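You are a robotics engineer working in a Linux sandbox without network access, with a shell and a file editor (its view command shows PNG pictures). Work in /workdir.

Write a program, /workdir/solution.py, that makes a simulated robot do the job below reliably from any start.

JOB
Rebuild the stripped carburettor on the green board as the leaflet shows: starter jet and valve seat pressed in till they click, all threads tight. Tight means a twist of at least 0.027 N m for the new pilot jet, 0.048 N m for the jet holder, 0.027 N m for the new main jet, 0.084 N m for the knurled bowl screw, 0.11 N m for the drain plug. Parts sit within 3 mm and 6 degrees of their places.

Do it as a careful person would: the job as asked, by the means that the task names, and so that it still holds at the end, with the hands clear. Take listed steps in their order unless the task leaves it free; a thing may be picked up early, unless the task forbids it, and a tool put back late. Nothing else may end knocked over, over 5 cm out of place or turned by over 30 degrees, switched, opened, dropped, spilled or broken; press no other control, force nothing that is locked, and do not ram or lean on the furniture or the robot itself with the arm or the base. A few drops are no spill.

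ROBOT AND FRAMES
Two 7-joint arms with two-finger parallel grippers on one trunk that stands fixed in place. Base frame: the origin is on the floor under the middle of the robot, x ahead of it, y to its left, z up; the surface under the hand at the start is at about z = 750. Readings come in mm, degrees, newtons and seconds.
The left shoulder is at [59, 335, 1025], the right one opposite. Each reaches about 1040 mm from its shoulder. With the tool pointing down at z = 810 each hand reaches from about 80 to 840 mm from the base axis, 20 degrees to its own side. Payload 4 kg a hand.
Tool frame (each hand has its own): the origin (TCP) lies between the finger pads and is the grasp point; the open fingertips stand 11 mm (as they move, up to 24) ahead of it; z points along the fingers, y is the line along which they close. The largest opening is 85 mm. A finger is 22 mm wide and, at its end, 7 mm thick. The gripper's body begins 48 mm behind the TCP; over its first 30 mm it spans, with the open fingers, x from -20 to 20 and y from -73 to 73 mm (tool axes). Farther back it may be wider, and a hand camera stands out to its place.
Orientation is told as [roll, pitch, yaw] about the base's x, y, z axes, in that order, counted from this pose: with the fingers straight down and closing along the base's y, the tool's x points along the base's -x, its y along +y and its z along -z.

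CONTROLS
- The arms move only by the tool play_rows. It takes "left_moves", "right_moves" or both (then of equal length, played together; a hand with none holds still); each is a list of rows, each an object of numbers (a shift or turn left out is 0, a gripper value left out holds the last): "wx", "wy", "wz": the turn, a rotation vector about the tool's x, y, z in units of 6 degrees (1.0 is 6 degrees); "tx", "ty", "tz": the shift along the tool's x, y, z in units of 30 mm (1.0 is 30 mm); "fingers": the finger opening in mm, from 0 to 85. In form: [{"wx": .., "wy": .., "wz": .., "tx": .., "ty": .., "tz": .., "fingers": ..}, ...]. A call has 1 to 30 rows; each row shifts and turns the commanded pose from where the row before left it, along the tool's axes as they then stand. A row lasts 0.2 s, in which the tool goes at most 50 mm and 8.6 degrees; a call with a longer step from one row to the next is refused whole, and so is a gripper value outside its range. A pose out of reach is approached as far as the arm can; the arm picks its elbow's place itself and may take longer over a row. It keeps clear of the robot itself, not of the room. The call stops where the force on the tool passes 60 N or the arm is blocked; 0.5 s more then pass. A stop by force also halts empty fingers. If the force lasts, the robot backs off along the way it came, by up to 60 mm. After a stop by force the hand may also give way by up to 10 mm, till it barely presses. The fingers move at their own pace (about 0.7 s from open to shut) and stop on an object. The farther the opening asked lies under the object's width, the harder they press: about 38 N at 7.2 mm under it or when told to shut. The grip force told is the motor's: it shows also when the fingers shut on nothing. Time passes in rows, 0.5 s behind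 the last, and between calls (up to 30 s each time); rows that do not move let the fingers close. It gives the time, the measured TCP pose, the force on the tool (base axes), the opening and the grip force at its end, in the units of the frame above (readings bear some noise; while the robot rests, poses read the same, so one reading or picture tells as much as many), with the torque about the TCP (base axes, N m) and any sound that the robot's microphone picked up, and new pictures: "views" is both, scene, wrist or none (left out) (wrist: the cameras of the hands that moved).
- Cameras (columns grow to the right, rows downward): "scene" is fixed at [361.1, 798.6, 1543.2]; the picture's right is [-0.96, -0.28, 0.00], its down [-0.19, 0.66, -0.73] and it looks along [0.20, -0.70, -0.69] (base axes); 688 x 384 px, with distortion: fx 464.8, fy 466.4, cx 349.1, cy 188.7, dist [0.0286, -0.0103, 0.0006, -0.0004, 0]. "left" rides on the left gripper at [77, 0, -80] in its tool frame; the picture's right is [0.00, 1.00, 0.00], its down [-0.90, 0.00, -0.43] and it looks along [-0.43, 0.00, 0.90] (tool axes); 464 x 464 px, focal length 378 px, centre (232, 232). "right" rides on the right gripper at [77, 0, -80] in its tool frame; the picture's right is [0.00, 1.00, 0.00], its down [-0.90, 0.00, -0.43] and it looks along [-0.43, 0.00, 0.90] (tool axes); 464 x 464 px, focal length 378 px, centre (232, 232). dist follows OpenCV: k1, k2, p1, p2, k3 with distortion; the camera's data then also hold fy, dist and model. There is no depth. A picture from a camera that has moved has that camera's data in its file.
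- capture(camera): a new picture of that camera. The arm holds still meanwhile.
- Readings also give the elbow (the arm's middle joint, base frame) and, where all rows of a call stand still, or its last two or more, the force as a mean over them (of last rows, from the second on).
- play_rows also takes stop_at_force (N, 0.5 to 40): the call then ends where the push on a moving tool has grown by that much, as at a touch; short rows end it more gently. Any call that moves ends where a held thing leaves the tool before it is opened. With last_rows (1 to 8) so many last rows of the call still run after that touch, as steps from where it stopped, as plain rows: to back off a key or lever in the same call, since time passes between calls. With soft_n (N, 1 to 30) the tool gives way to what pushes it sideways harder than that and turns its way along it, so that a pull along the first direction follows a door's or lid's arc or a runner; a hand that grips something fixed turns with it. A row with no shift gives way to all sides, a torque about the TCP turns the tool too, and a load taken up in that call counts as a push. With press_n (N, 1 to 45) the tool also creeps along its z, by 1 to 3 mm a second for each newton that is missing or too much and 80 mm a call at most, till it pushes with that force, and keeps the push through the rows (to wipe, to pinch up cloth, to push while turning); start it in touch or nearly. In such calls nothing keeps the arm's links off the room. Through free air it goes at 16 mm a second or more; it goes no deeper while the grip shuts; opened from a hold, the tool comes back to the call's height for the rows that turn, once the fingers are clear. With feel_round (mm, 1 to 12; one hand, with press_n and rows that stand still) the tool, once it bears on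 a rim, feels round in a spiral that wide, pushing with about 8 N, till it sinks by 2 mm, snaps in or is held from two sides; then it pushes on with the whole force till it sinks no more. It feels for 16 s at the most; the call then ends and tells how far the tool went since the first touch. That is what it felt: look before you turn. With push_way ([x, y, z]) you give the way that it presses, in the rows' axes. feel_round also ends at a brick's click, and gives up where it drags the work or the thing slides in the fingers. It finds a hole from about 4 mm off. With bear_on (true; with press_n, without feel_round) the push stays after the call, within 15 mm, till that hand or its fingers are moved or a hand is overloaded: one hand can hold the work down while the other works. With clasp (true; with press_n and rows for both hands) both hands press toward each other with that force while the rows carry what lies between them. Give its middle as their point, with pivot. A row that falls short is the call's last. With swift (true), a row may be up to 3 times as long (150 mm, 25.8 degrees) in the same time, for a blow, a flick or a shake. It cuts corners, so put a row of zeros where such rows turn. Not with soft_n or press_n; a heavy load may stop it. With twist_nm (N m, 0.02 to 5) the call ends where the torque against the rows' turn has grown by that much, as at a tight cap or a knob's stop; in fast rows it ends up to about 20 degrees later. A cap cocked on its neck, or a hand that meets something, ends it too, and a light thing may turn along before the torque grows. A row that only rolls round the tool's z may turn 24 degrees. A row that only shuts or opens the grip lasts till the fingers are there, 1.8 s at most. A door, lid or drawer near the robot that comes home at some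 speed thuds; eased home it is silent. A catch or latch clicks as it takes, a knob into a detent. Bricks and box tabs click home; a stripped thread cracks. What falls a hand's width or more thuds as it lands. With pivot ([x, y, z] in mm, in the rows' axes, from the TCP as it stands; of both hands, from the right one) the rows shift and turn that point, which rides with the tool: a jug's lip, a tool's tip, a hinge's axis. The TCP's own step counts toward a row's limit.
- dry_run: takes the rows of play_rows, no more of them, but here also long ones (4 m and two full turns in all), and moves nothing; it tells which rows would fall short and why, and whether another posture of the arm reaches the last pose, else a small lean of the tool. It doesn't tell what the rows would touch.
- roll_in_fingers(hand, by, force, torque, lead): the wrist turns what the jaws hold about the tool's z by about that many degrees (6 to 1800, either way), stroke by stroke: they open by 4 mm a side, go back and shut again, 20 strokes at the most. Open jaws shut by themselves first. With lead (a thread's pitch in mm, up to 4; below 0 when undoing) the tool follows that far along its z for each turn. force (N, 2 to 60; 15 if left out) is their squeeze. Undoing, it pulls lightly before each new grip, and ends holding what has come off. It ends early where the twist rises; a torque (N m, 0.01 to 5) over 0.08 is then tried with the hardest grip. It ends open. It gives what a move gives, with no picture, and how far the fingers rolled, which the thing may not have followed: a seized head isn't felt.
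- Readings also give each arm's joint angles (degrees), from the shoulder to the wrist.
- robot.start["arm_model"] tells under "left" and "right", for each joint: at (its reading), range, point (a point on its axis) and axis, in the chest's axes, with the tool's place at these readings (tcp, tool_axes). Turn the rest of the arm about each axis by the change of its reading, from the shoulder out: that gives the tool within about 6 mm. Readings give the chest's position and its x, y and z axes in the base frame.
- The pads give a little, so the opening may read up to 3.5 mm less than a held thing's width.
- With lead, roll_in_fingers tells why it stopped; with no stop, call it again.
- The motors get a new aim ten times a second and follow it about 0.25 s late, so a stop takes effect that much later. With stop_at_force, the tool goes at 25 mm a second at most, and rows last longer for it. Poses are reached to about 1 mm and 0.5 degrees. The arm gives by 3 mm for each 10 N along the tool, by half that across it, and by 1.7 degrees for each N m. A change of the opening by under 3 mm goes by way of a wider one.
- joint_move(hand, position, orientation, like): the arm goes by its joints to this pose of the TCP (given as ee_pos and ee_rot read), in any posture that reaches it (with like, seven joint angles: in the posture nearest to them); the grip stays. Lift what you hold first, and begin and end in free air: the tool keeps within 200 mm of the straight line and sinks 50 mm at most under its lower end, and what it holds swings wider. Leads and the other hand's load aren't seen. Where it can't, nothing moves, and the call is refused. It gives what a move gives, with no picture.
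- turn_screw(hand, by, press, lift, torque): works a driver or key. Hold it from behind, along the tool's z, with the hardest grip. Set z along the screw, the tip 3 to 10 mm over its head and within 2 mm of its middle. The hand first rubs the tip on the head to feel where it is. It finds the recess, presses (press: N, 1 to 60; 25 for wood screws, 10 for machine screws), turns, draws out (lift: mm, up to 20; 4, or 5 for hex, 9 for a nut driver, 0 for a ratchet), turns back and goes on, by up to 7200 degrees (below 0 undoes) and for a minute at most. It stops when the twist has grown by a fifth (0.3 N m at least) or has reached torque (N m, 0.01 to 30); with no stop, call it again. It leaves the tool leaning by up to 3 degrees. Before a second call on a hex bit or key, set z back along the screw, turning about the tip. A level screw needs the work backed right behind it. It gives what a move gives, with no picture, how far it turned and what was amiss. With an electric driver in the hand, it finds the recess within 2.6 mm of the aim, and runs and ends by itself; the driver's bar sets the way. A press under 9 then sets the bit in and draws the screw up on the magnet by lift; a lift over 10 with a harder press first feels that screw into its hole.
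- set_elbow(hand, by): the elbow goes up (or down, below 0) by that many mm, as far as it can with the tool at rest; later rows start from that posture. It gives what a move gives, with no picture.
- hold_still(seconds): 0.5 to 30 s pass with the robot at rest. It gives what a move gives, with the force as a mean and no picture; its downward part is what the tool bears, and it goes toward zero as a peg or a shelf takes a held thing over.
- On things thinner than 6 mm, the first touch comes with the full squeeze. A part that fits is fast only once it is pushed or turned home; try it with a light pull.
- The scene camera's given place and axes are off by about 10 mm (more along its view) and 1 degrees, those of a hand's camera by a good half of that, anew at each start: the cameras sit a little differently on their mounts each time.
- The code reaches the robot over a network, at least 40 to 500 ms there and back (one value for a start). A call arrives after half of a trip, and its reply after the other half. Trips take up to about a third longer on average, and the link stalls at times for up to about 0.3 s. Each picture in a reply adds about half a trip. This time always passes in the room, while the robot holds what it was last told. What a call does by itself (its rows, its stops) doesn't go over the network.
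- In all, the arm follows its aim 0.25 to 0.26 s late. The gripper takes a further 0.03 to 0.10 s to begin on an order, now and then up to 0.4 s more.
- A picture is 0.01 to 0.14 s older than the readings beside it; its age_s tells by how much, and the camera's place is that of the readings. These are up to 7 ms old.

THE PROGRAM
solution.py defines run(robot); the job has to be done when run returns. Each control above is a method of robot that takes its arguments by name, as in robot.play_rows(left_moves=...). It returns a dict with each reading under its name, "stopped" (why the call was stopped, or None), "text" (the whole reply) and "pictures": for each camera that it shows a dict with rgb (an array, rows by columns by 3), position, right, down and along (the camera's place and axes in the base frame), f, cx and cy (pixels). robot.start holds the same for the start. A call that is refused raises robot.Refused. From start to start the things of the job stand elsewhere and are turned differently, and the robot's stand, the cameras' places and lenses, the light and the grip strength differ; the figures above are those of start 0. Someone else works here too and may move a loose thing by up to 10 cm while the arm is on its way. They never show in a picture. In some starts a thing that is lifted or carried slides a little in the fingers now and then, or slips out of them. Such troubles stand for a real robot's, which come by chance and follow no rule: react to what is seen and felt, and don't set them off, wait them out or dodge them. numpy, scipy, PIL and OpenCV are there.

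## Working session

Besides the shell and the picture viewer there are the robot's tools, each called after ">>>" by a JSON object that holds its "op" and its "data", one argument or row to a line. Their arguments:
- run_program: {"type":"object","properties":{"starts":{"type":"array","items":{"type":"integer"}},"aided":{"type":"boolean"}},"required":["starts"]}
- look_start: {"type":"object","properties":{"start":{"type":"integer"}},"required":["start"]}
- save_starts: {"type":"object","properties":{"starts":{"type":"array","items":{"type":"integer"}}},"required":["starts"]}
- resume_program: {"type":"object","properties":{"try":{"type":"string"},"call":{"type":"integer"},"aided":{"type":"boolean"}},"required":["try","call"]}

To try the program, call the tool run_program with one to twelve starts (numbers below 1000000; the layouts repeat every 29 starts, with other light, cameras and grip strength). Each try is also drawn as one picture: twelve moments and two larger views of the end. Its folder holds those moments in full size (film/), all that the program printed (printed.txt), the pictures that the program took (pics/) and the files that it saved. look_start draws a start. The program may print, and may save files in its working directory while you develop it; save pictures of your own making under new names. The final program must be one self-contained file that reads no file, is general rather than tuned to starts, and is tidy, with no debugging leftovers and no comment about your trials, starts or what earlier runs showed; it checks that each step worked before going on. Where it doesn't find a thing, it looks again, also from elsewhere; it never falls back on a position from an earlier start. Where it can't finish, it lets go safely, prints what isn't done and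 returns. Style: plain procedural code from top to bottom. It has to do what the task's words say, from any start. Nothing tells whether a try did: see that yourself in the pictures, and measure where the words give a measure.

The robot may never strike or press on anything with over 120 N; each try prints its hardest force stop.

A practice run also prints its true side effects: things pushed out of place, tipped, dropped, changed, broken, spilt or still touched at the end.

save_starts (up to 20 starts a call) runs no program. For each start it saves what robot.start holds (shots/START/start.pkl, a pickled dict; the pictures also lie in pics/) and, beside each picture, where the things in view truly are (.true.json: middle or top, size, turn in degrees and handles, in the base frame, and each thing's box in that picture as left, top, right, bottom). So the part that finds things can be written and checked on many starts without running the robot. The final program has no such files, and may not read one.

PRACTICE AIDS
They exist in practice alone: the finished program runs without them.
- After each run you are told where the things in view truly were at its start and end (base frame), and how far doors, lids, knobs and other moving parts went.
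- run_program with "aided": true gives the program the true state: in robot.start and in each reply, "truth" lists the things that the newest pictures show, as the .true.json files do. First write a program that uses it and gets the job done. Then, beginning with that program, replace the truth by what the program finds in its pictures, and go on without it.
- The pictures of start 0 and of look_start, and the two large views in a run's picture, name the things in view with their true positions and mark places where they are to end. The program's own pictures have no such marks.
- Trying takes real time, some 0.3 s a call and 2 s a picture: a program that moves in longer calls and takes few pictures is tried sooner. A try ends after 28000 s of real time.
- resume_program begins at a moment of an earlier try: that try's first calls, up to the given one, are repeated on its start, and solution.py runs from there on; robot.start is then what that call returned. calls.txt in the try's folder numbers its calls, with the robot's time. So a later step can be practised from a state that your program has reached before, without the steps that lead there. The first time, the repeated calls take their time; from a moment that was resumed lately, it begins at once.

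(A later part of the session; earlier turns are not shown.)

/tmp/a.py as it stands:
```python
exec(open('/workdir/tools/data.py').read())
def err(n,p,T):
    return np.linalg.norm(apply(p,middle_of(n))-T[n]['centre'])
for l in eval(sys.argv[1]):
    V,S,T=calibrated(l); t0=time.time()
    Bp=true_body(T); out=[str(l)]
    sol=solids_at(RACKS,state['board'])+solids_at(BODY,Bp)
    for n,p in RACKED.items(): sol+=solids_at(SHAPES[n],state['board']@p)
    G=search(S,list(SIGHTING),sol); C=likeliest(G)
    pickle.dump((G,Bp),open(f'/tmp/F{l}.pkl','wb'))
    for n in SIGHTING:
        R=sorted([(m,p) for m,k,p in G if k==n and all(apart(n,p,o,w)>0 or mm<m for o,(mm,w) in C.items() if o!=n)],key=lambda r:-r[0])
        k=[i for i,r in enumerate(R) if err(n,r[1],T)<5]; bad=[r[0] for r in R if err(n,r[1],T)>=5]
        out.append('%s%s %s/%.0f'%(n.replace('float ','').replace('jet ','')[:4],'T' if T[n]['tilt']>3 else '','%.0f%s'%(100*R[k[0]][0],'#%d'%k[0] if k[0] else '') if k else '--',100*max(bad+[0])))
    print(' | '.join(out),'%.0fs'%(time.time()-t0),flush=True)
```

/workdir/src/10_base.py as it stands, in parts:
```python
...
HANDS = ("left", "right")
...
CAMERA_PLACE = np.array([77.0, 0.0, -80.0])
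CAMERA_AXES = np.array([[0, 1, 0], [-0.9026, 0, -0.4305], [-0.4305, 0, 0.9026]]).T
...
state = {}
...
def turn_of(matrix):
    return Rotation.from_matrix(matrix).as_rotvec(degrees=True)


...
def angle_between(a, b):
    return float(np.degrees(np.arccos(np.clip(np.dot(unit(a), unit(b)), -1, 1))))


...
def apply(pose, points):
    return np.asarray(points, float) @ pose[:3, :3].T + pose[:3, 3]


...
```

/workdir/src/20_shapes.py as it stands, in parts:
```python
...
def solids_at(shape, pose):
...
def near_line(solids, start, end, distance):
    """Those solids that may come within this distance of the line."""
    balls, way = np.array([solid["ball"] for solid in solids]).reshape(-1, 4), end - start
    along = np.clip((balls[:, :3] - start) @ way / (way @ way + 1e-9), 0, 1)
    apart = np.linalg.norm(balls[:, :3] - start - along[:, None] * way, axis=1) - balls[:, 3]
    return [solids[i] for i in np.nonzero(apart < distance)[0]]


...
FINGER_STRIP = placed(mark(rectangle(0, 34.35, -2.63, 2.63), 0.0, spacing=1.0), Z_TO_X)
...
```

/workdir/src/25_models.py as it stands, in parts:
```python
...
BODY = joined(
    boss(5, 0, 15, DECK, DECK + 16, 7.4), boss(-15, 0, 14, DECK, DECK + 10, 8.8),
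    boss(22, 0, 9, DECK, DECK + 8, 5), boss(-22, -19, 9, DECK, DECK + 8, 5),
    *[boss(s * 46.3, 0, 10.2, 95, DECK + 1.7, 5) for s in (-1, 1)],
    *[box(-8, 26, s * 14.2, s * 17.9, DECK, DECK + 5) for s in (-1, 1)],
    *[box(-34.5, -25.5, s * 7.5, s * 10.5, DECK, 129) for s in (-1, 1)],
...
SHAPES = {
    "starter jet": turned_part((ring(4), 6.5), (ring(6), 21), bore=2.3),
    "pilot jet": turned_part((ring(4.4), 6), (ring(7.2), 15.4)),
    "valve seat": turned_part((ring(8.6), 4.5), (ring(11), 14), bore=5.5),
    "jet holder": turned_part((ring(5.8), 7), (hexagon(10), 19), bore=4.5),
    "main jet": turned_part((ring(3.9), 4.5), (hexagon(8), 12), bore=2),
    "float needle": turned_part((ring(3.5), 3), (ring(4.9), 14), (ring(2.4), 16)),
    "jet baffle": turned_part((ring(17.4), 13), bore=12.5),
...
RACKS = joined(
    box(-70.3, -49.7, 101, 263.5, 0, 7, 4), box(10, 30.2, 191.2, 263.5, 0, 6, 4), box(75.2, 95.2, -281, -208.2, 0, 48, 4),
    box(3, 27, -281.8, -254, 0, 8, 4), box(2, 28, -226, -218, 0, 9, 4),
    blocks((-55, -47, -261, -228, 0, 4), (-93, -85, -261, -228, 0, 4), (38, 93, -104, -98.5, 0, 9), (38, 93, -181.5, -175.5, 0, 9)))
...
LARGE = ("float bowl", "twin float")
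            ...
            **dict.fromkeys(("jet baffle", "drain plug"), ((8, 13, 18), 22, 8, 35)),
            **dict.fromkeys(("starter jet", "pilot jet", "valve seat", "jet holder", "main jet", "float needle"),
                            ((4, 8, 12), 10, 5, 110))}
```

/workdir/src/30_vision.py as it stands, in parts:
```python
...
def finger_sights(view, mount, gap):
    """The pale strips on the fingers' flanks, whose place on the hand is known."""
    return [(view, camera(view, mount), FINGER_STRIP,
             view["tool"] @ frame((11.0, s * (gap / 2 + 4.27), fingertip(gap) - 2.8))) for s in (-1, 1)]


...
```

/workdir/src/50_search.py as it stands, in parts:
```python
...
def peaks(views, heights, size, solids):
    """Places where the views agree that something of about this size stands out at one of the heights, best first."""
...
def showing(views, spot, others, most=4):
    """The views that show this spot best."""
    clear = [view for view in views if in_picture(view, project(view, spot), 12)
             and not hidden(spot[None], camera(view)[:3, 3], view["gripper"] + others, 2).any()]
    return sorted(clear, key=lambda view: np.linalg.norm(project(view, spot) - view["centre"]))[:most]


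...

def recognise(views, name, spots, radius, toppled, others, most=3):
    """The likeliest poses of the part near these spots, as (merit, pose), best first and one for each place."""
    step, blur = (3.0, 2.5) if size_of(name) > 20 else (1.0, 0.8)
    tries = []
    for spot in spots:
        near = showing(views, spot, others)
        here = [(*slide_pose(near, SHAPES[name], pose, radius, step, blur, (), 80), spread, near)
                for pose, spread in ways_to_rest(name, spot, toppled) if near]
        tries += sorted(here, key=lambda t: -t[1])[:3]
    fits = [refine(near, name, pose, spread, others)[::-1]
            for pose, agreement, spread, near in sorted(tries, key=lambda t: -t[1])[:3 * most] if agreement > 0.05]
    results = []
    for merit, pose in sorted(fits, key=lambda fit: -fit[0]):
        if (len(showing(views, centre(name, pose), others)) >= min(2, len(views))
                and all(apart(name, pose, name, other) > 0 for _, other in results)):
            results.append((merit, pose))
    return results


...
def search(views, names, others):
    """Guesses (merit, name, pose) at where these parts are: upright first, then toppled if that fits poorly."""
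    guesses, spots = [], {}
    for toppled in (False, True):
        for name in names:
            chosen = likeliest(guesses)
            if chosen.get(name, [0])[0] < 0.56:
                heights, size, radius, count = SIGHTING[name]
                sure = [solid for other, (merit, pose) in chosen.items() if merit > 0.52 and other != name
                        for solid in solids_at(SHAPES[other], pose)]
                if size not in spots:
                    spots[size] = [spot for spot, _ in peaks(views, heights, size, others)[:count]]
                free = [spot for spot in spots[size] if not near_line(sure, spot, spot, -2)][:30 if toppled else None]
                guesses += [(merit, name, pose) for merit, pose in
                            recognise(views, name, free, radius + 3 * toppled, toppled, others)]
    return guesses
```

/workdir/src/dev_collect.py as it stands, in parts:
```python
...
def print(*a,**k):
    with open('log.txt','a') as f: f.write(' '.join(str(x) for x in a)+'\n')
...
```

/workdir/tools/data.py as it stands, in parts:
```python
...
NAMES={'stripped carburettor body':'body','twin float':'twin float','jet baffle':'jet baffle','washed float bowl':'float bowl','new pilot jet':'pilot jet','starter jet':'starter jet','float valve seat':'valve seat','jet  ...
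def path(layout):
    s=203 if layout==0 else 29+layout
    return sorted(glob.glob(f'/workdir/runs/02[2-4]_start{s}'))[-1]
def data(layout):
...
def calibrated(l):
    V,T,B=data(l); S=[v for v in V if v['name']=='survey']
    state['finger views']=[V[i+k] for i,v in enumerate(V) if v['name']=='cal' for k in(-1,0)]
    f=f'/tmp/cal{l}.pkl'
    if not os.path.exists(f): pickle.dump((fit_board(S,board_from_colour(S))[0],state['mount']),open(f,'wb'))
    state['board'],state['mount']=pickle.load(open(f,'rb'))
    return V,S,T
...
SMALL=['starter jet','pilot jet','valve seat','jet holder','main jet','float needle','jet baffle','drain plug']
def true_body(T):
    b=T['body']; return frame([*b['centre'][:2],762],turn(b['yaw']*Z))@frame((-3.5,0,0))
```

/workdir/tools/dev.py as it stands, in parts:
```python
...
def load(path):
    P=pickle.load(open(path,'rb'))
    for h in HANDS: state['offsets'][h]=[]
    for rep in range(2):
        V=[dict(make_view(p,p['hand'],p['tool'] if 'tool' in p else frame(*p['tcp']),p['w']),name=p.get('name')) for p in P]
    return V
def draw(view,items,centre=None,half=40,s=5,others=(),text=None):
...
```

View /workdir/v/b.png

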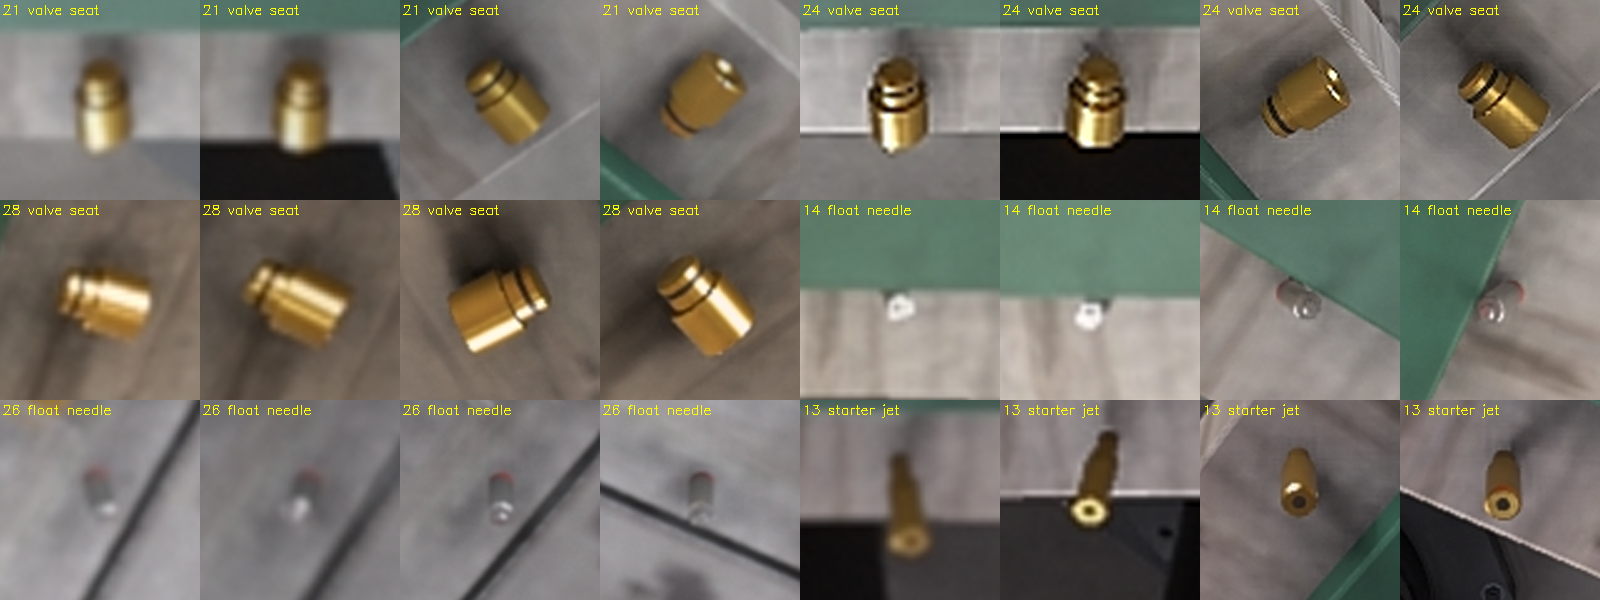

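```bash
cd /workdir; python3 - <<'E'
p='/workdir/src/25_models.py'; s=open(p).read()
s=s.replace('''"main jet", "float needle"),
                            ((4, 8, 12), 10, 5, 110))}''','''"main jet"), ((4, 8, 12), 10, 5, 20)),
            "float needle": ((4, 8, 12), 10, 4, 100)}''')
open(p,'w').write(s)
p='/workdir/src/50_search.py'; s=open(p).read()
s=s.replace('''peaks(views, heights, size, others)[:count]]
                free = [spot for spot in spots[size] if not near_line(sure, spot, spot, -2)][:30 if toppled else None]''','''peaks(views, heights, size, others)]
                free = [spot for spot in spots[size][:count] if not near_line(sure, spot, spot, -2)]''')
s=s.replace("recognise(views, name, free, radius + 3 * toppled, toppled, others)]","recognise(views, name, free, radius + 2 * toppled, toppled, others, 8 + count // 8)]")
s=s.replace("others, most=3):\n    \"\"\"The likeliest","others, most):\n    \"\"\"The likeliest").replace("[:3 * most]","[:most]").replace("key=lambda t: -t[1])[:3]\n","key=lambda t: -t[1])[:3 if name in LARGE or len(spots) == 1 else 1 + toppled]\n")
open(p,'w').write(s)
E
cat > /tmp/c.py <<'E'
exec(open('/workdir/tools/data.py').read())
rng=np.random.default_rng(0)
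for l in eval(sys.argv[1]):
    V,S,T=calibrated(l); Bp=true_body(T); t0=time.time()
    sol=solids_at(RACKS,state['board'])+solids_at(BODY,Bp)
    out=[str(l)]; worst=[]
    for n in SMALL:
        vs=[v for v in V if NAMES.get(v['name'])==n]; c=np.array(T[n]['centre']); spot=c+np.r_[rng.uniform(-2,2,2),0]
        R=sorted([(m,k,top,p) for k in SMALL for top in((0,1) if k==n or T[n]['tilt']>3 or n=='float needle' else (0,)) for m,p in recognise(vs,k,[spot],5,top,sol,3)[:1]],key=lambda r:-r[0])
        up=[r[0] for r in R if r[1]==n and not r[2]]+[0]; tp=[r for r in R if r[1]==n and r[2]]; bad=[r for r in R if r[1]!=n]
        out.append('%s%s %.0f,%.0f(%.0f)/%.0f'%(n.replace('float ','').replace('jet ','')[:3],'T' if T[n]['tilt']>3 else '',100*up[0],100*tp[0][0] if tp else 0,angle_between(tp[0][3][:3,2],Z) if tp else 0,100*bad[0][0]))
        if n in('float needle','pilot jet'):
            for p,s in [q for q in peaks(vs,(4,8,12),10,sol) if min(np.linalg.norm((q[0]-t['centre'])[:2]) for t in T.values())>25 and len(showing(vs,q[0],sol))==2][:4]:
                worst+=[(round(100*m),top) for top in(0,1) for m,_ in recognise(vs,'float needle',[p],5,top,sol,3)[:1]]
    print(' '.join(out),'| empty',[max([w for w,t in worst if t==k]+[0]) for k in(0,1)],'%.0fs'%(time.time()-t0),flush=True)
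E
export OMP_NUM_THREADS=1 OPENBLAS_NUM_THREADS=1; timeout 570 python3 /tmp/a.py "(1,3,8,9,13,14,18,21,24,25,26,28)" > /tmp/o0 2>&1 & OMP_NUM_THREADS=1 OPENBLAS_NUM_THREADS=1 timeout 570 python3 /tmp/c.py "range(29)" > /tmp/o1 2>&1; wait; cat /tmp/o0 /tmp/o1
```

```text
1 | bowlT 52/44 | twin 56/35 | baff 68/22 | drai 43/34 | star 56/31 | pilo 54/29 | valv 49/38 | hold 58/21 | main 55/36 | need 38#1/40 35s
3 | bowl 63/30 | twin 62/34 | baff 83/23 | drai 64/30 | star 64/30 | pilo 60/32 | valv 70/29 | hold 64/24 | main 68/27 | need 42#2/47 16s
8 | bowl 63/30 | twin 63/39 | baff 82/22 | drai 55/40 | star 62/34 | pilo 69/34 | valv 74/29 | hold 66/31 | main 64/27 | need 55/45 19s
9 | bowl 65/23 | twin 61/26 | baff 75/23 | drai 50/42 | star 62/31 | piloT 58/36 | valv 52/40 | hold 59/27 | mainT 60/34 | need 46/45 24s
13 | bowl 38/37 | twin 50/35 | baff 69/23 | drai 48/36 | star 40#1/40 | piloT 45/37 | valv 63/28 | hold 58/22 | main 51/34 | need 42#1/46 33s
14 | bowl 65/25 | twinT 61/34 | baff 80/25 | drai 64/30 | star 63/30 | pilo 65/32 | valv 68/27 | hold 65/26 | main 63/26 | needT --/46 20s
18 | bowl 61/25 | twin 61/23 | baff 71/19 | drai 56/35 | star 65/18 | pilo 56/24 | valv 62/31 | holdT 53/30 | main 65/25 | need 37#3/48 18s
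21 | bowlT 56/34 | twin 57/28 | baff 75/24 | drai 60/31 | star 69/24 | pilo 65/32 | valvT 34#2/41 | hold 59/25 | main 65/30 | need 54/34 23s
24 | bowl 65/30 | twin 63/23 | baff 81/24 | drai 52/37 | star 60/29 | pilo 65/29 | valvT 56/41 | hold 67/32 | main 66/29 | need 54/45 19s
25 | bowl 55/23 | twin 52/50 | baff 71/28 | drai 45/36 | star 53/34 | pilo 56/25 | valv 60/26 | hold 55/36 | main 55/36 | need 37#1/46 27s
26 | bowl 69/24 | twinT 59/26 | baff 73/24 | drai 55/37 | star 58/22 | pilo 60/24 | valv 69/24 | hold 70/24 | main 64/23 | need 37#2/39 22s
28 | bowl 58/23 | twin 52/45 | baff 70/27 | drai 49/35 | star 51/39 | pilo 54/38 | valvT 30#5/58 | hold 59/25 | main 65/33 | need 42#1/45 26s
0 sta 62,40(177)/30 pil 58,36(178)/36 val 68,50(177)/39 hol 66,35(179)/38 mai 54,35(177)/34 nee 49,48(178)/29 baf 82,84(180)/43 dra 57,30(173)/31 | empty [20, 29] 5s
1 sta 62,36(176)/32 pil 61,32(172)/31 val 55,57(5)/37 hol 65,35(175)/36 mai 67,29(178)/34 nee 31,24(92)/23 baf 72,76(179)/40 dra 45,21(179)/25 | empty [24, 33] 5s
2 sta 57,39(8)/32 pil 61,62(1)/30 val 69,47(175)/37 hol 66,27(179)/37 mai 64,36(176)/37 nee 44,41(177)/27 baf 74,76(180)/38 dra 49,23(176)/27 | empty [18, 24] 4s
3 sta 59,45(180)/34 pil 60,61(0)/32 val 64,53(178)/49 hol 70,40(177)/43 mai 73,35(179)/42 nee 43,46(178)/27 baf 82,85(180)/37 dra 59,29(175)/31 | empty [17, 34] 5s
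4 sta 57,44(7)/31 pil 61,33(179)/33 val 65,46(179)/43 hol 67,33(176)/38 mai 65,36(177)/40 nee 47,44(178)/26 baf 81,84(179)/43 dra 56,29(174)/28 | empty [15, 31] 5s
5 sta 62,33(177)/29 pil 71,35(177)/34 val 64,43(176)/39 hol 65,33(176)/41 mai 70,36(178)/39 nee 41,38(179)/28 baf 83,85(180)/38 dra 55,23(171)/25 | empty [26, 35] 5s
6 sta 63,41(177)/36 pil 59,33(177)/37 val 66,48(178)/42 hol 69,34(177)/42 mai 70,41(178)/36 nee 37,36(179)/22 baf 84,86(180)/44 dra 57,31(171)/25 | empty [15, 35] 4s
7 sta 63,41(175)/32 pil 53,53(1)/31 val 65,53(177)/41 hol 66,31(178)/41 mai 64,53(177)/39 nee 44,45(4)/29 baf 82,84(179)/43 dra 52,25(88)/25 | empty [19, 27] 4s
8 sta 67,44(175)/36 pil 56,31(176)/34 val 71,51(177)/45 hol 68,38(177)/43 mai 63,64(2)/35 nee 53,53(178)/31 baf 85,87(180)/39 dra 61,30(177)/30 | empty [21, 31] 4s
9 sta 62,47(178)/39 pilT 22,53(92)/42 val 66,69(2)/42 hol 67,35(5)/37 maiT 35,61(179)/45 nee 46,46(179)/30 baf 78,79(179)/38 dra 66,30(176)/28 | empty [24, 34] 5s
10 sta 63,39(179)/35 pil 64,36(179)/33 val 62,47(177)/40 hol 71,32(176)/39 mai 71,36(178)/37 nee 50,47(178)/27 baf 80,80(180)/41 dra 54,54(3)/28 | empty [19, 32] 4s
11 sta 60,38(177)/29 pil 69,44(177)/47 val 64,46(177)/41 hol 58,34(173)/39 mai 70,40(178)/39 nee 49,48(178)/28 baf 78,83(179)/38 dra 57,30(176)/28 | empty [21, 32] 4s
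12 sta 54,42(179)/33 pil 49,25(173)/28 val 57,45(177)/39 hol 64,31(175)/38 mai 56,43(179)/38 nee 56,51(179)/29 baf 76,79(179)/38 dra 65,26(179)/26 | empty [30, 34] 4s
13 sta 39,33(179)/29 pilT 17,46(92)/38 val 62,46(177)/34 hol 59,29(178)/38 mai 57,34(173)/32 nee 39,44(178)/28 baf 70,71(179)/35 dra 29,31(173)/33 | empty [12, 30] 5s
14 sta 60,49(11)/33 pil 66,32(174)/33 val 70,54(177)/49 hol 69,35(179)/44 mai 70,45(177)/44 neeT 19,44(20)/27 baf 84,87(180)/42 dra 60,30(171)/28 | empty [20, 35] 5s
15 sta 61,47(177)/38 pil 65,38(178)/34 val 70,52(176)/46 hol 70,40(178)/43 mai 62,31(96)/36 nee 49,46(177)/28 baf 77,81(180)/39 dra 55,28(175)/26 | empty [22, 32] 4s
16 sta 67,44(177)/34 pil 67,31(179)/32 val 69,45(178)/43 hol 69,38(178)/41 mai 71,36(179)/42 nee 55,54(180)/30 baf 77,77(180)/37 dra 64,33(171)/30 | empty [24, 35] 4s
17 sta 58,39(177)/34 pil 59,29(176)/28 val 66,48(175)/37 hol 64,33(179)/40 mai 68,33(4)/39 nee 47,49(178)/32 baf 77,80(179)/38 dra 61,29(172)/31 | empty [21, 30] 4s
18 sta 61,42(177)/33 pil 61,39(177)/35 val 68,47(175)/46 holT 19,55(98)/46 mai 65,48(178)/42 nee 35,33(176)/25 baf 77,78(179)/44 dra 63,32(174)/28 | empty [18, 38] 5s
19 sta 68,46(179)/36 pilT 25,55(90)/47 val 73,52(179)/46 hol 66,64(3)/39 mai 71,49(178)/37 nee 44,45(179)/28 baf 85,87(180)/41 dra 65,33(175)/32 | empty [15, 29] 5s
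20 sta 62,47(178)/34 pil 61,36(176)/35 val 66,69(3)/44 hol 63,33(175)/34 mai 70,38(179)/40 nee 51,46(180)/26 baf 82,83(180)/40 dra 56,29(173)/32 | empty [17, 30] 4s
21 sta 71,46(175)/39 pil 62,38(3)/33 valT 31,41(94)/39 hol 70,35(176)/42 mai 70,41(177)/43 nee 48,50(178)/28 baf 74,70(180)/38 dra 56,27(170)/25 | empty [22, 33] 5s
22 sta 63,47(180)/35 pil 63,37(178)/33 val 71,55(179)/46 hol 70,39(179)/45 mai 67,69(1)/38 nee 50,50(179)/30 baf 79,82(180)/36 dra 59,35(170)/36 | empty [17, 26] 4s
23 sta 60,39(178)/32 pil 63,64(1)/34 val 68,50(175)/44 hol 67,32(179)/40 mai 65,33(177)/40 nee 41,40(5)/24 baf 76,74(179)/38 dra 56,37(6)/31 | empty [21, 27] 5s
24 sta 63,52(5)/38 pil 65,34(176)/32 valT 36,50(95)/44 hol 65,39(177)/44 mai 68,40(178)/32 nee 61,58(180)/33 baf 80,86(180)/40 dra 52,28(172)/25 | empty [21, 38] 5s
25 sta 61,38(174)/35 pil 61,30(174)/32 val 61,46(178)/43 hol 56,29(175)/36 mai 62,36(178)/38 nee 42,41(179)/33 baf 75,75(178)/45 dra 48,49(3)/28 | empty [23, 31] 4s
26 sta 63,46(176)/35 pil 62,35(176)/33 val 63,45(175)/38 hol 73,36(177)/42 mai 63,36(178)/36 nee 33,37(178)/23 baf 80,79(178)/37 dra 62,32(176)/30 | empty [17, 31] 4s
27 sta 65,49(179)/39 pil 71,41(177)/35 val 69,47(178)/45 hol 63,31(176)/41 mai 66,43(178)/49 nee 44,37(173)/33 baf 71,71(180)/39 dra 64,39(4)/33 | empty [23, 35] 5s
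28 sta 65,45(179)/35 pil 63,30(176)/33 valT 25,50(89)/43 hol 68,34(177)/44 mai 69,37(176)/47 nee 55,52(179)/28 baf 81,81(180)/39 dra 63,32(171)/32 | empty [29, 31] 5s
```

```bash
cd /workdir; cat > /tmp/b.py <<'E'
exec(open('/workdir/tools/data.py').read())
rows=[]
for l,n in ((21,'valve seat'),(24,'valve seat'),(28,'valve seat'),(13,'drain plug'),(13,'starter jet'),(13,'float bowl')):
    V,S,T=calibrated(l); c=np.array(T[n]['centre'])
    vs=[v for v in V if NAMES.get(v['name'])==n]
    m,p=recognise(vs,n,[c],5,'seat' in n,[],3)[0]; h=28 if 'bowl' not in n else 120
    rows.append(np.hstack([draw(v,[(SHAPES[n],p)],half=h,s=200/h,text='%d %s %.2f %s'%(l,n,m,v['hand'])) for v in vs]))
cv2.imwrite('/workdir/v/b.png',np.vstack([np.hstack(rows[i:i+2]) for i in(0,2,4)]))
d=pickle.load(open(path(13)+'/data.pkl','rb')); print(d['mount'],state['mount']); print(open(path(13)+'/log.txt').read()[:900])
E
python3 /tmp/b.py
```

```text
{'left': array([-4.64, -7.69, 11.61, -0.54, -0.34, -0.2 ]), 'right': array([ 0.19,  7.29, -7.09,  0.03,  0.16,  0.13])} {'left': array([-4.68, -7.7 , 10.77, -0.44, -0.27, -0.12]), 'right': array([ 0.61,  6.39, -6.76, -0.53,  0.02,  0.35])}
board [ 496.23 -335.77  762.  ] [768.62 268.15 762.  ]
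off left 170.0 0 4.569792448870696 None [7.4, 39.9, -24.5, 69.5, 15.7, 73.9, 146.2] 607.0948529846469
mount left [-4.64 -7.69 11.61 -0.54 -0.34 -0.2 ] 0.94
mount right [ 0.19  7.29 -7.09  0.03  0.16  0.13] 0.95
off right -285.0 1 4.038236812634358 None [2.1, 43.1, 2.1, 59.9, -1.8, 76.9, -0.1] 641.2119879633452
end 113.8 ['bowl gasket', 'carburettor leaflet', 'copper washer', 'drain plug', 'emery stick', 'float needle', 'float valve seat', 'fuel tap', 'fuel tap lever', 'green job board', 'intake collar', 'jet baffle', 'jet holder', 'knurled bowl screw-260.0', 'knurled bowl screw-310.0', 'new main jet', 'new pilot jet', 'starter jet', 'stripped carburettor body', 'twin float', 'washed float bowl']
```

View /workdir/v/b.png

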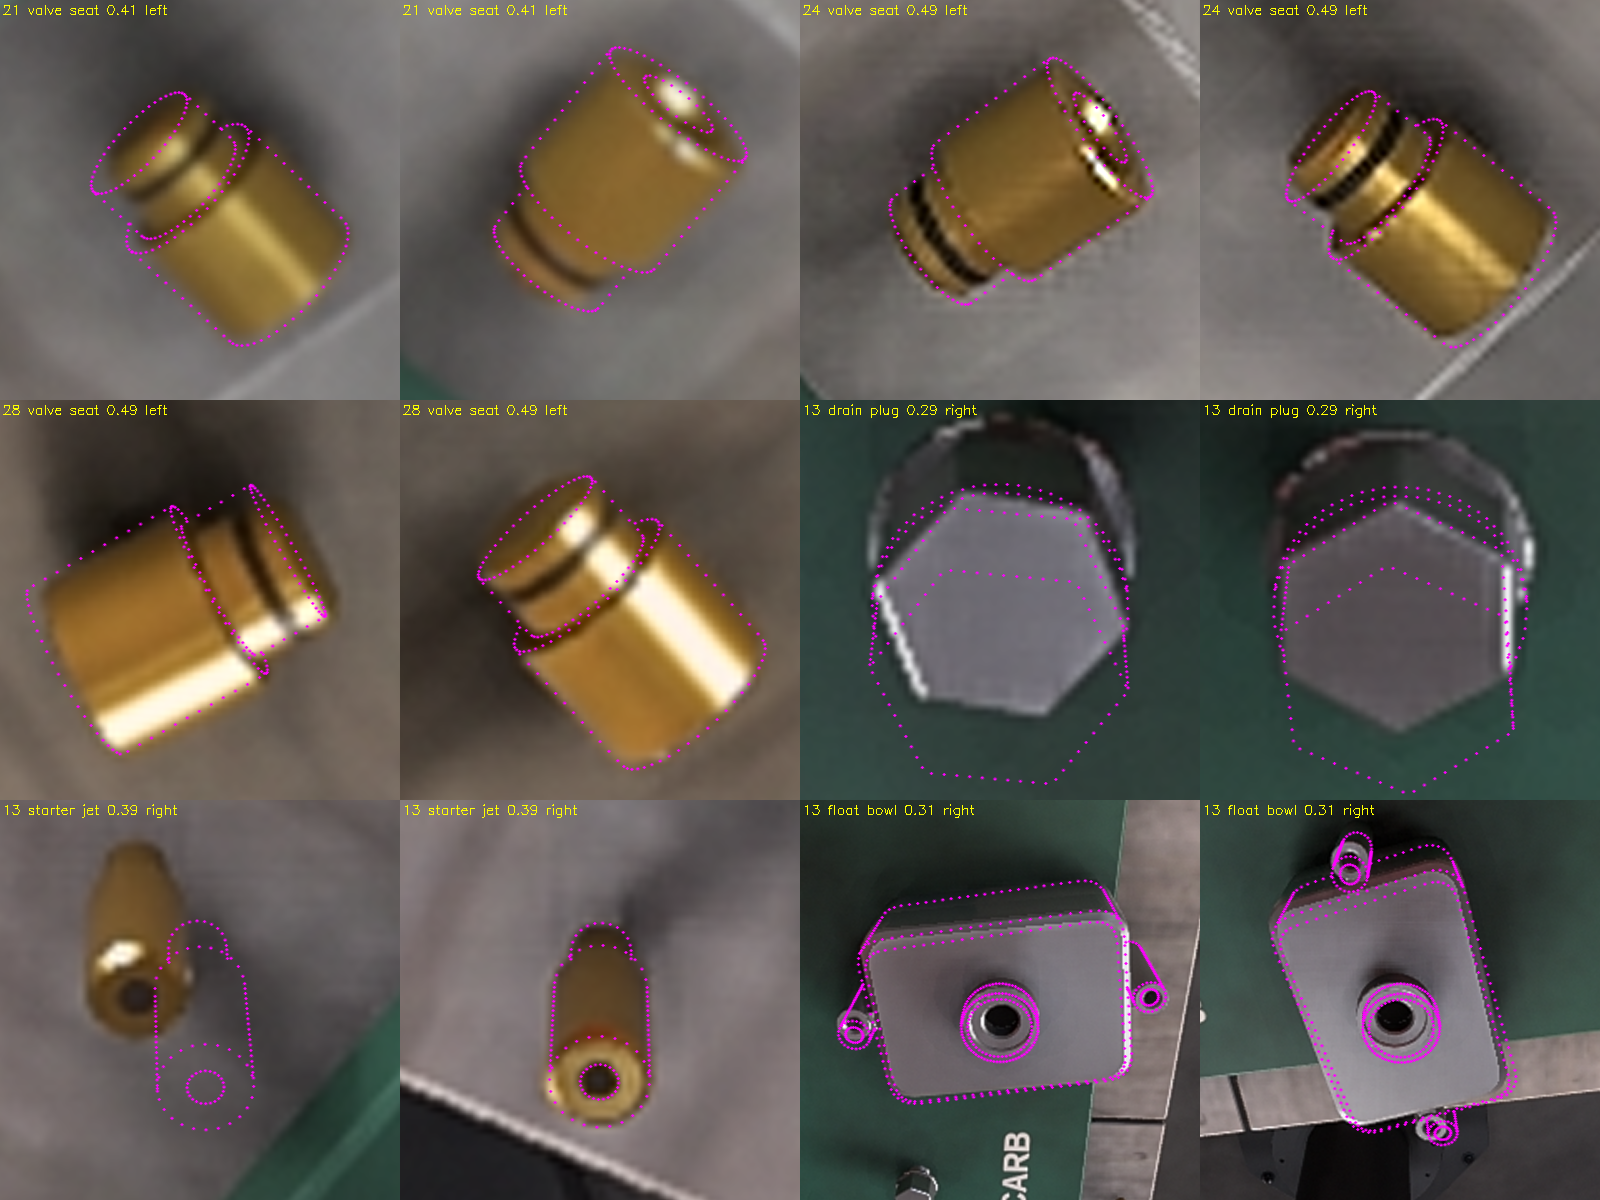

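```bash
cd /workdir; cat > /tmp/b.py <<'E'
exec(open('/workdir/tools/data.py').read())
V,S,T=calibrated(13)
ims=[]
for v in state['finger views']:
    it=[(FINGER_STRIP,s[3]) for s in finger_sights(v,state['mount'][v['hand']],v['gap'])]
    ims.append(draw(v,it,(232,300),half=232,s=1.7,text='%s %.1f'%(v['hand'],v['gap']))[200:690])
cv2.imwrite('/workdir/v/b.png',np.vstack([np.hstack(ims[:2]),np.hstack(ims[2:])]))
print({h:(np.median(state['offsets'][h],0),np.std(state['offsets'][h],0)) for h in HANDS})
for l in range(29):
    print(l,pickle.load(open(f'/tmp/cal{l}.pkl','rb'))[1])
E
python3 /tmp/b.py
```

```text
{'left': (array([1.26, 0.1 , 0.17]), array([0.23, 0.3 , 0.25])), 'right': (array([-0.19, -0.16, -2.56]), array([4.46, 2.55, 0.24]))}
0 {'left': array([ 2.48, -2.5 , -2.62,  0.27, -0.32,  0.03]), 'right': array([-0.31,  2.81,  5.11,  0.7 , -0.33, -0.23])}
1 {'left': array([-0.54, -1.89,  3.71, -0.01, -0.21,  0.12]), 'right': array([ 1.33, -5.  ,  3.94, -0.44, -0.07, -0.05])}
2 {'left': array([-1.31, -1.6 , -6.29, -0.48,  0.06, -0.36]), 'right': array([ 3.53, -2.21,  0.88, -0.17, -0.5 , -0.33])}
3 {'left': array([ 3.67,  1.8 ,  1.33,  0.3 , -0.16,  0.6 ]), 'right': array([-4.9 ,  1.45,  2.81, -0.66,  0.03,  0.18])}
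4 {'left': array([ 7.46, -4.13,  7.85, -0.04, -0.06,  0.59]), 'right': array([-0.38, -1.6 ,  2.03,  0.22, -0.07, -0.04])}
5 {'left': array([-4.2 , -1.5 ,  0.2 ,  0.03, -0.06, -0.12]), 'right': array([ 0.25, -9.27,  8.41, -0.14, -0.13,  0.12])}
6 {'left': array([-3.96,  6.71, 11.38,  0.33,  0.12,  0.55]), 'right': array([-3.33, -0.61, -0.34, -0.37,  0.54, -0.36])}
7 {'left': array([-2.17,  0.36, -4.2 , -0.32, -0.07,  0.49]), 'right': array([ 4.86,  0.48,  9.12, -0.6 ,  0.4 ,  0.3 ])}
8 {'left': array([-2.75, -0.47, -3.99, -0.2 , -0.28, -0.13]), 'right': array([-5.31,  1.09, -7.84, -0.34, -0.03, -0.16])}
9 {'left': array([-9.  ,  0.49, -6.69, -0.11,  0.07, -0.01]), 'right': array([-0.63, -4.25,  7.58, -0.71,  0.07, -0.55])}
10 {'left': array([ 1.45, -2.19, -1.79,  0.61,  0.1 ,  0.17]), 'right': array([ 0.11, -1.85,  6.04,  0.17,  0.28, -0.53])}
11 {'left': array([ 1.4 , -0.14,  2.11, -0.2 ,  0.24,  0.34]), 'right': array([ 0.55,  4.15,  2.56, -0.16, -0.07, -0.03])}
12 {'left': array([ 3.12, -0.01,  7.31, -0.39,  0.27, -0.05]), 'right': array([-0.05, -4.31, 12.8 ,  0.04, -0.27, -0.23])}
13 {'left': array([-4.68, -7.7 , 10.77, -0.44, -0.27, -0.12]), 'right': array([ 0.61,  6.39, -6.76, -0.53,  0.02,  0.35])}
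14 {'left': array([ -2.26,   4.6 , -10.18,   0.04,  -0.14,  -0.1 ]), 'right': array([ 1.84, -1.93,  3.24, -0.43, -0.24, -0.17])}
15 {'left': array([ -6.83,   4.24, -12.31,  -0.07,   0.4 ,   0.37]), 'right': array([-0.  ,  0.12,  0.89, -0.06,  0.57,  0.21])}
16 {'left': array([ 2.05, -0.79,  4.5 , -0.12,  0.22,  0.14]), 'right': array([ 1.69, -5.94, -8.35, -0.03,  0.39, -0.19])}
17 {'left': array([ 2.12, -2.16,  0.47, -0.84, -0.26, -0.01]), 'right': array([ 5.26, -2.53, -6.95, -0.27,  0.29,  0.06])}
18 {'left': array([  6.12,   6.39, -12.69,   0.08,   0.28,   0.24]), 'right': array([-2.81,  1.07, -2.2 , -0.14, -0.7 ,  0.29])}
19 {'left': array([-0.79,  3.45,  0.85,  0.17, -0.36,  0.43]), 'right': array([ 4.91, -1.43, -6.39, -0.  ,  0.28,  0.04])}
20 {'left': array([ 5.19, -0.58, -9.17, -0.01, -0.16,  0.33]), 'right': array([ 3.77, -2.37, -3.  , -0.  ,  0.57,  0.08])}
21 {'left': array([ 5.75,  2.08, -9.16, -0.03, -0.55,  0.25]), 'right': array([ -1.03,  -2.77, -11.16,  -0.33,  -0.32,   0.74])}
22 {'left': array([  3.74,   4.68, -13.22,   0.21,   0.38,   0.15]), 'right': array([-0.72,  2.84, -3.97,  0.25, -0.14,  0.37])}
23 {'left': array([  0.21,  -3.47, -10.85,  -0.33,  -0.11,  -0.34]), 'right': array([ 1.65,  1.38, 16.47, -0.5 ,  0.05,  0.22])}
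24 {'left': array([ 5.22, -1.04, -6.37, -0.14, -0.25,  0.5 ]), 'right': array([ 2.47,  3.15, -3.95, -0.21, -0.05, -0.  ])}
25 {'left': array([ 0.91,  3.21, -2.24,  0.1 , -0.54,  0.52]), 'right': array([-0.78, -2.47,  1.23, -0.12, -0.22, -0.17])}
26 {'left': array([ 3.87, -6.12, -7.9 , -0.23,  0.09,  0.07]), 'right': array([ 0.53,  2.16, -7.99,  0.3 ,  0.29,  0.31])}
27 {'left': array([-0.58,  5.55, -1.62, -0.07, -0.53,  0.17]), 'right': array([ -0.26,  -1.3 , -10.18,  -0.03,   0.01,  -0.35])}
28 {'left': array([-2.9 ,  2.34,  9.24,  0.42, -0.05,  0.05]), 'right': array([ -4.28,   5.91, -10.6 ,   0.28,  -0.43,  -0.16])}
```

View /workdir/v/b.png

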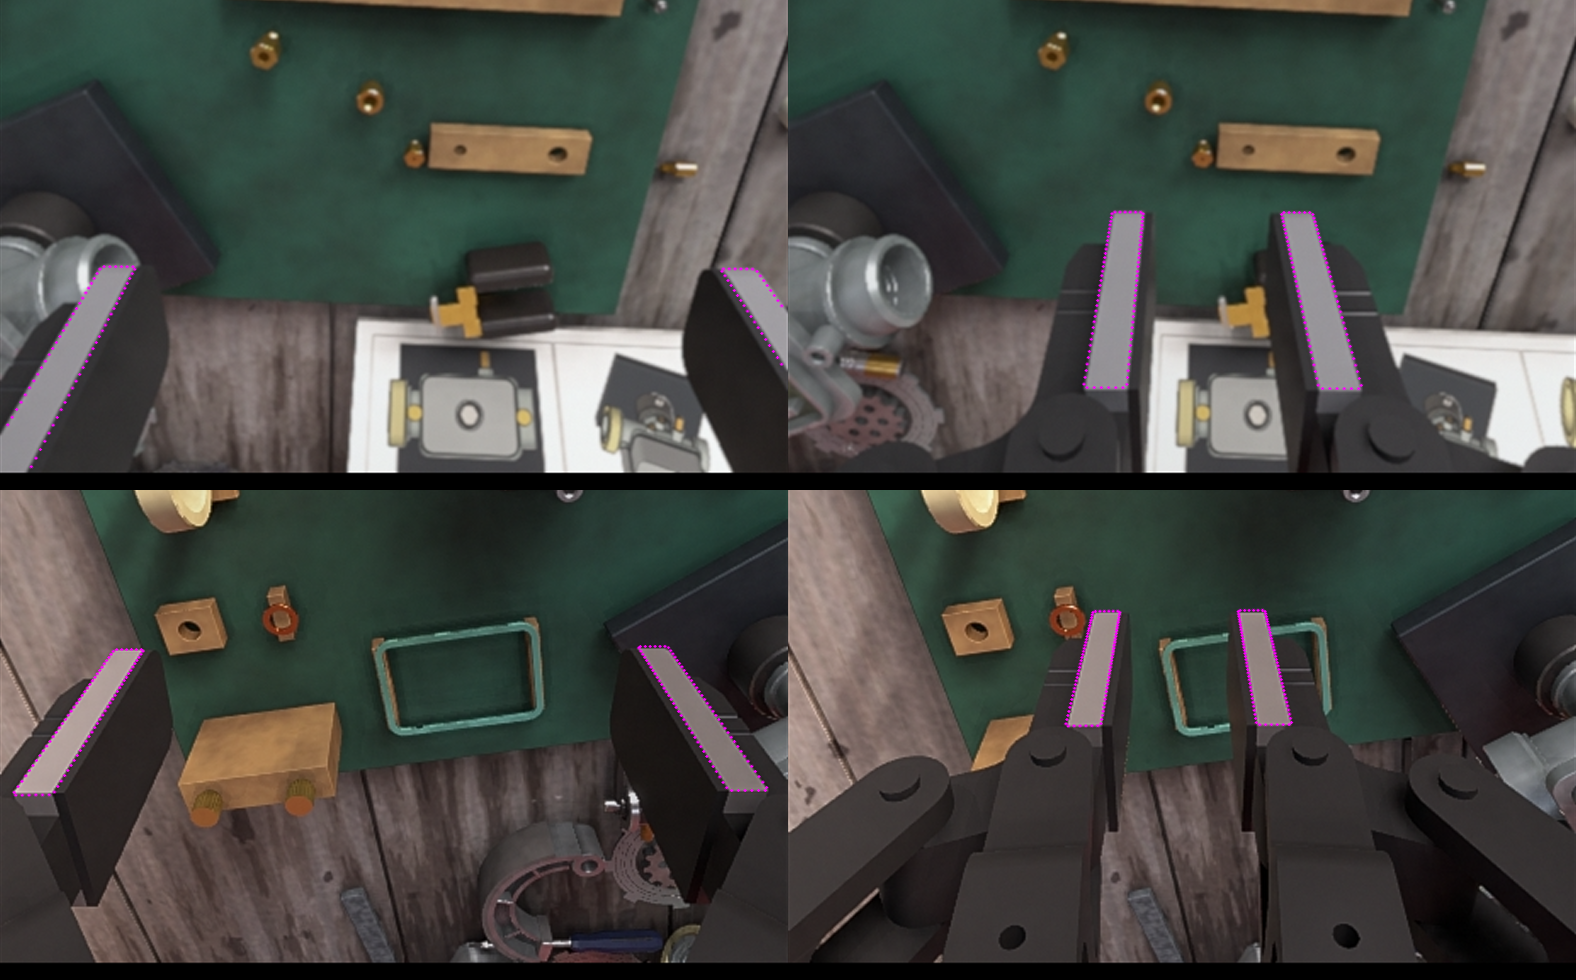

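```bash
cd /workdir; cat > /tmp/b.py <<'E'
exec(open('/workdir/tools/data.py').read())
for l in range(29):
    d=pickle.load(open(path(l)+'/data.pkl','rb')); o=''
    for h in HANDS:
        P=[p for p in d['pics'] if p['hand']==h]; A=[];y=[];rot=[]
        for p in P:
            R=p['tool'][:3,:3]; A.append(np.c_[R,np.eye(3)]); y.append(np.array(p['position'])-apply(p['tool'],CAMERA_PLACE))
            rot.append(turn_of((R@Rotation.from_matrix(CAMERA_AXES).as_matrix()).T@np.c_[p['right'],p['down'],p['along']]))
        A=np.vstack(A); y=np.concatenate(y); x=np.linalg.solve(A.T@A+np.diag([.01]*3+[.01]*3),A.T@y); r=(y-A@x).reshape(-1,3)
        f=lambda v:' '.join('%5.1f'%q for q in v)
        o+=' | tool %s base %s res %.2f rot %s sd %.2f f%.0f'%(f(x[:3]),f(x[3:]),r.std(),f(np.mean(rot,0)),np.std(rot,0).mean(),P[0]['f'])
    print('%2d'%l,o)
E
python3 /tmp/b.py
```

```text
 0  | tool  -0.0   0.1   0.1 base   0.8   0.9   0.4 res 0.26 rot   0.0  -0.0  -0.0 sd 0.05 f378 | tool  -0.0   0.0  -0.2 base  -0.8  -0.8  -0.3 res 0.21 rot   0.0   0.0   0.0 sd 0.05 f378
 1  | tool   0.1  -0.3   0.2 base  -1.0   0.8   0.3 res 0.28 rot   0.0  -0.0  -0.0 sd 0.08 f378 | tool   0.0   0.1   0.1 base   0.6  -0.2  -0.0 res 0.30 rot   0.0   0.0   0.0 sd 0.05 f378
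 2  | tool  -0.1  -0.1   1.1 base   0.6  -0.4   1.2 res 0.34 rot   0.0   0.0  -0.1 sd 0.07 f378 | tool  -0.1   0.1   0.2 base  -0.6   0.4   0.0 res 0.30 rot   0.0   0.1  -0.0 sd 0.08 f378
 3  | tool  -0.0  -0.0  -0.5 base   1.0  -0.6  -0.2 res 0.38 rot   0.0  -0.1  -0.0 sd 0.08 f378 | tool   0.0  -0.1  -0.1 base  -1.1   0.7  -0.2 res 0.48 rot  -0.0   0.1   0.0 sd 0.10 f378
 4  | tool  -0.1   0.0   0.2 base  -1.1  -0.8   0.4 res 0.23 rot  -0.0   0.1  -0.1 sd 0.06 f378 | tool  -0.0   0.0   0.0 base   1.0   0.6  -0.0 res 0.20 rot   0.0   0.1  -0.1 sd 0.06 f378
 5  | tool  -0.0  -0.0  -0.6 base   0.2   1.3  -0.5 res 0.39 rot   0.0  -0.0  -0.0 sd 0.07 f378 | tool  -0.0   0.0   0.0 base  -0.3  -1.3  -0.2 res 0.27 rot   0.0   0.1   0.0 sd 0.09 f378
 6  | tool  -0.1  -0.2   0.2 base  -0.4   1.0   0.3 res 0.37 rot  -0.0  -0.0   0.0 sd 0.07 f378 | tool  -0.0   0.2   0.1 base   0.2  -0.8   0.0 res 0.36 rot  -0.0   0.0   0.1 sd 0.08 f378
 7  | tool  -0.1  -0.1  -0.3 base  -0.4   0.9  -0.2 res 0.26 rot   0.0  -0.0  -0.0 sd 0.05 f378 | tool  -0.0  -0.0  -0.5 base   0.3  -0.8  -0.4 res 0.38 rot   0.0   0.1   0.0 sd 0.07 f378
 8  | tool  -0.0  -0.0  -0.1 base  -1.0   0.4   0.1 res 0.30 rot   0.0   0.0   0.0 sd 0.07 f378 | tool  -0.1   0.2  -0.1 base   0.7  -0.4  -0.2 res 0.28 rot   0.0   0.0   0.0 sd 0.08 f378
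 9  | tool  -0.1  -0.1  -0.8 base   0.8  -0.2  -0.7 res 0.24 rot   0.0  -0.0   0.0 sd 0.04 f378 | tool  -0.1   0.1   0.0 base  -0.9   0.0  -0.2 res 0.28 rot   0.0   0.0   0.0 sd 0.05 f378
10  | tool   0.0  -0.2   0.3 base  -0.9   1.0   0.4 res 0.31 rot   0.0   0.1  -0.0 sd 0.08 f378 | tool  -0.1  -0.2   0.4 base   0.7  -0.7   0.2 res 0.29 rot   0.0   0.0  -0.1 sd 0.06 f378
11  | tool   0.0  -0.0  -1.4 base  -0.1   1.4  -1.2 res 0.47 rot  -0.0  -0.0   0.1 sd 0.10 f378 | tool   0.0  -0.2  -0.0 base  -0.0  -0.9  -0.1 res 0.39 rot   0.0   0.0   0.1 sd 0.09 f378
12  | tool  -0.0  -0.2  -0.3 base   0.4   1.1  -0.2 res 0.25 rot  -0.0  -0.1   0.1 sd 0.05 f378 | tool  -0.0   0.0  -0.2 base  -0.7  -0.8  -0.4 res 0.27 rot  -0.0  -0.0   0.1 sd 0.07 f378
13  | tool   0.0  -0.2  -0.5 base   1.1   0.3  -0.3 res 0.25 rot   0.0  -0.0  -0.1 sd 0.06 f378 | tool   5.1   0.3   1.0 base  -1.0  -0.2  -1.5 res 0.24 rot   0.0   0.0  -0.0 sd 0.07 f378
14  | tool  -0.0   0.1  -0.1 base   1.0  -0.5   0.1 res 0.20 rot  -0.0  -0.0   0.0 sd 0.07 f378 | tool   0.0  -0.1   0.8 base  -0.9   0.4   0.6 res 0.30 rot   0.0  -0.0   0.0 sd 0.08 f378
15  | tool  -0.1  -0.1   1.4 base   0.6   0.6   1.4 res 0.42 rot  -0.0   0.0  -0.1 sd 0.06 f378 | tool  -0.0   0.2  -0.3 base  -0.6  -0.5  -0.2 res 0.35 rot   0.0   0.1  -0.1 sd 0.07 f378
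16  | tool  -0.2   0.1  -0.0 base   0.4  -0.8   0.1 res 0.20 rot   0.0  -0.0   0.1 sd 0.07 f378 | tool  -0.1  -0.1   0.5 base  -0.4   0.5   0.4 res 0.34 rot  -0.0   0.0   0.1 sd 0.07 f378
17  | tool  -0.0  -0.1  -0.0 base   0.5  -0.5   0.1 res 0.34 rot  -0.0  -0.0  -0.0 sd 0.05 f378 | tool   0.1   0.1  -0.4 base  -0.6   0.6  -0.7 res 0.26 rot   0.0   0.1  -0.0 sd 0.05 f378
18  | tool  -0.1  -0.0  -0.0 base   0.4   0.8   0.0 res 0.29 rot   0.1   0.0  -0.1 sd 0.07 f378 | tool  -0.1   0.1  -0.1 base  -0.4  -0.7  -0.2 res 0.20 rot   0.0   0.1  -0.0 sd 0.09 f378
19  | tool  -0.1   0.2  -2.4 base  -0.8   0.3  -2.5 res 0.53 rot   0.0   0.1  -0.0 sd 0.09 f378 | tool  -0.1   0.3   0.3 base   0.7  -0.4   0.2 res 0.32 rot   0.0   0.1   0.0 sd 0.07 f378
20  | tool  -0.1   0.0  -0.6 base  -0.5  -1.2  -0.4 res 0.28 rot   0.0  -0.0   0.0 sd 0.07 f378 | tool  -0.1  -0.0  -0.4 base   0.4   1.1  -0.4 res 0.38 rot   0.0   0.0   0.0 sd 0.10 f378
21  | tool   0.0  -0.0  -0.3 base  -1.0   0.9  -0.4 res 0.50 rot   0.0  -0.0  -0.0 sd 0.08 f378 | tool  -0.0   0.1   0.5 base   0.8  -0.8   0.3 res 0.30 rot  -0.0   0.0   0.0 sd 0.06 f378
22  | tool  -0.0  -0.1   0.1 base  -0.8   0.8   0.1 res 0.30 rot   0.0  -0.0  -0.0 sd 0.07 f378 | tool   0.1   0.0   0.8 base   0.4  -0.8   0.6 res 0.51 rot   0.0   0.0  -0.0 sd 0.07 f378
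23  | tool   0.0   0.1  -0.1 base   1.1   0.4   0.1 res 0.32 rot   0.0  -0.0  -0.0 sd 0.07 f378 | tool  -0.1   0.1   0.4 base  -1.1  -0.4   0.3 res 0.27 rot   0.0   0.0  -0.0 sd 0.05 f378
24  | tool  -0.1  -0.0   0.2 base   0.8  -0.1   0.4 res 0.26 rot   0.0  -0.1  -0.0 sd 0.06 f378 | tool  -0.1  -0.0   0.0 base  -0.9   0.0  -0.1 res 0.22 rot   0.0  -0.0   0.0 sd 0.06 f378
25  | tool  -0.1   0.0   0.5 base  -0.9  -0.3   0.6 res 0.28 rot  -0.0   0.0  -0.1 sd 0.06 f378 | tool  -0.0   0.2   0.7 base   0.7   0.3   0.6 res 0.25 rot   0.0   0.1  -0.1 sd 0.06 f378
26  | tool  -0.0  -0.1  -0.1 base   0.4  -0.8   0.1 res 0.26 rot   0.0  -0.0  -0.1 sd 0.05 f378 | tool   0.0   0.1   0.4 base  -0.4   0.7   0.3 res 0.30 rot   0.0   0.1  -0.1 sd 0.05 f378
27  | tool  -0.2   0.1   0.4 base   0.8  -0.6   0.5 res 0.34 rot  -0.0   0.0  -0.1 sd 0.09 f378 | tool  -0.0  -0.1   0.1 base  -0.5   0.5  -0.1 res 0.24 rot   0.0   0.1  -0.0 sd 0.07 f378
28  | tool   0.0  -0.2  -0.6 base  -0.2  -1.0  -0.2 res 0.29 rot   0.0   0.0  -0.1 sd 0.06 f378 | tool  -0.0   0.1   0.1 base  -0.0   1.0  -0.1 res 0.35 rot   0.0   0.0  -0.1 sd 0.06 f378
```

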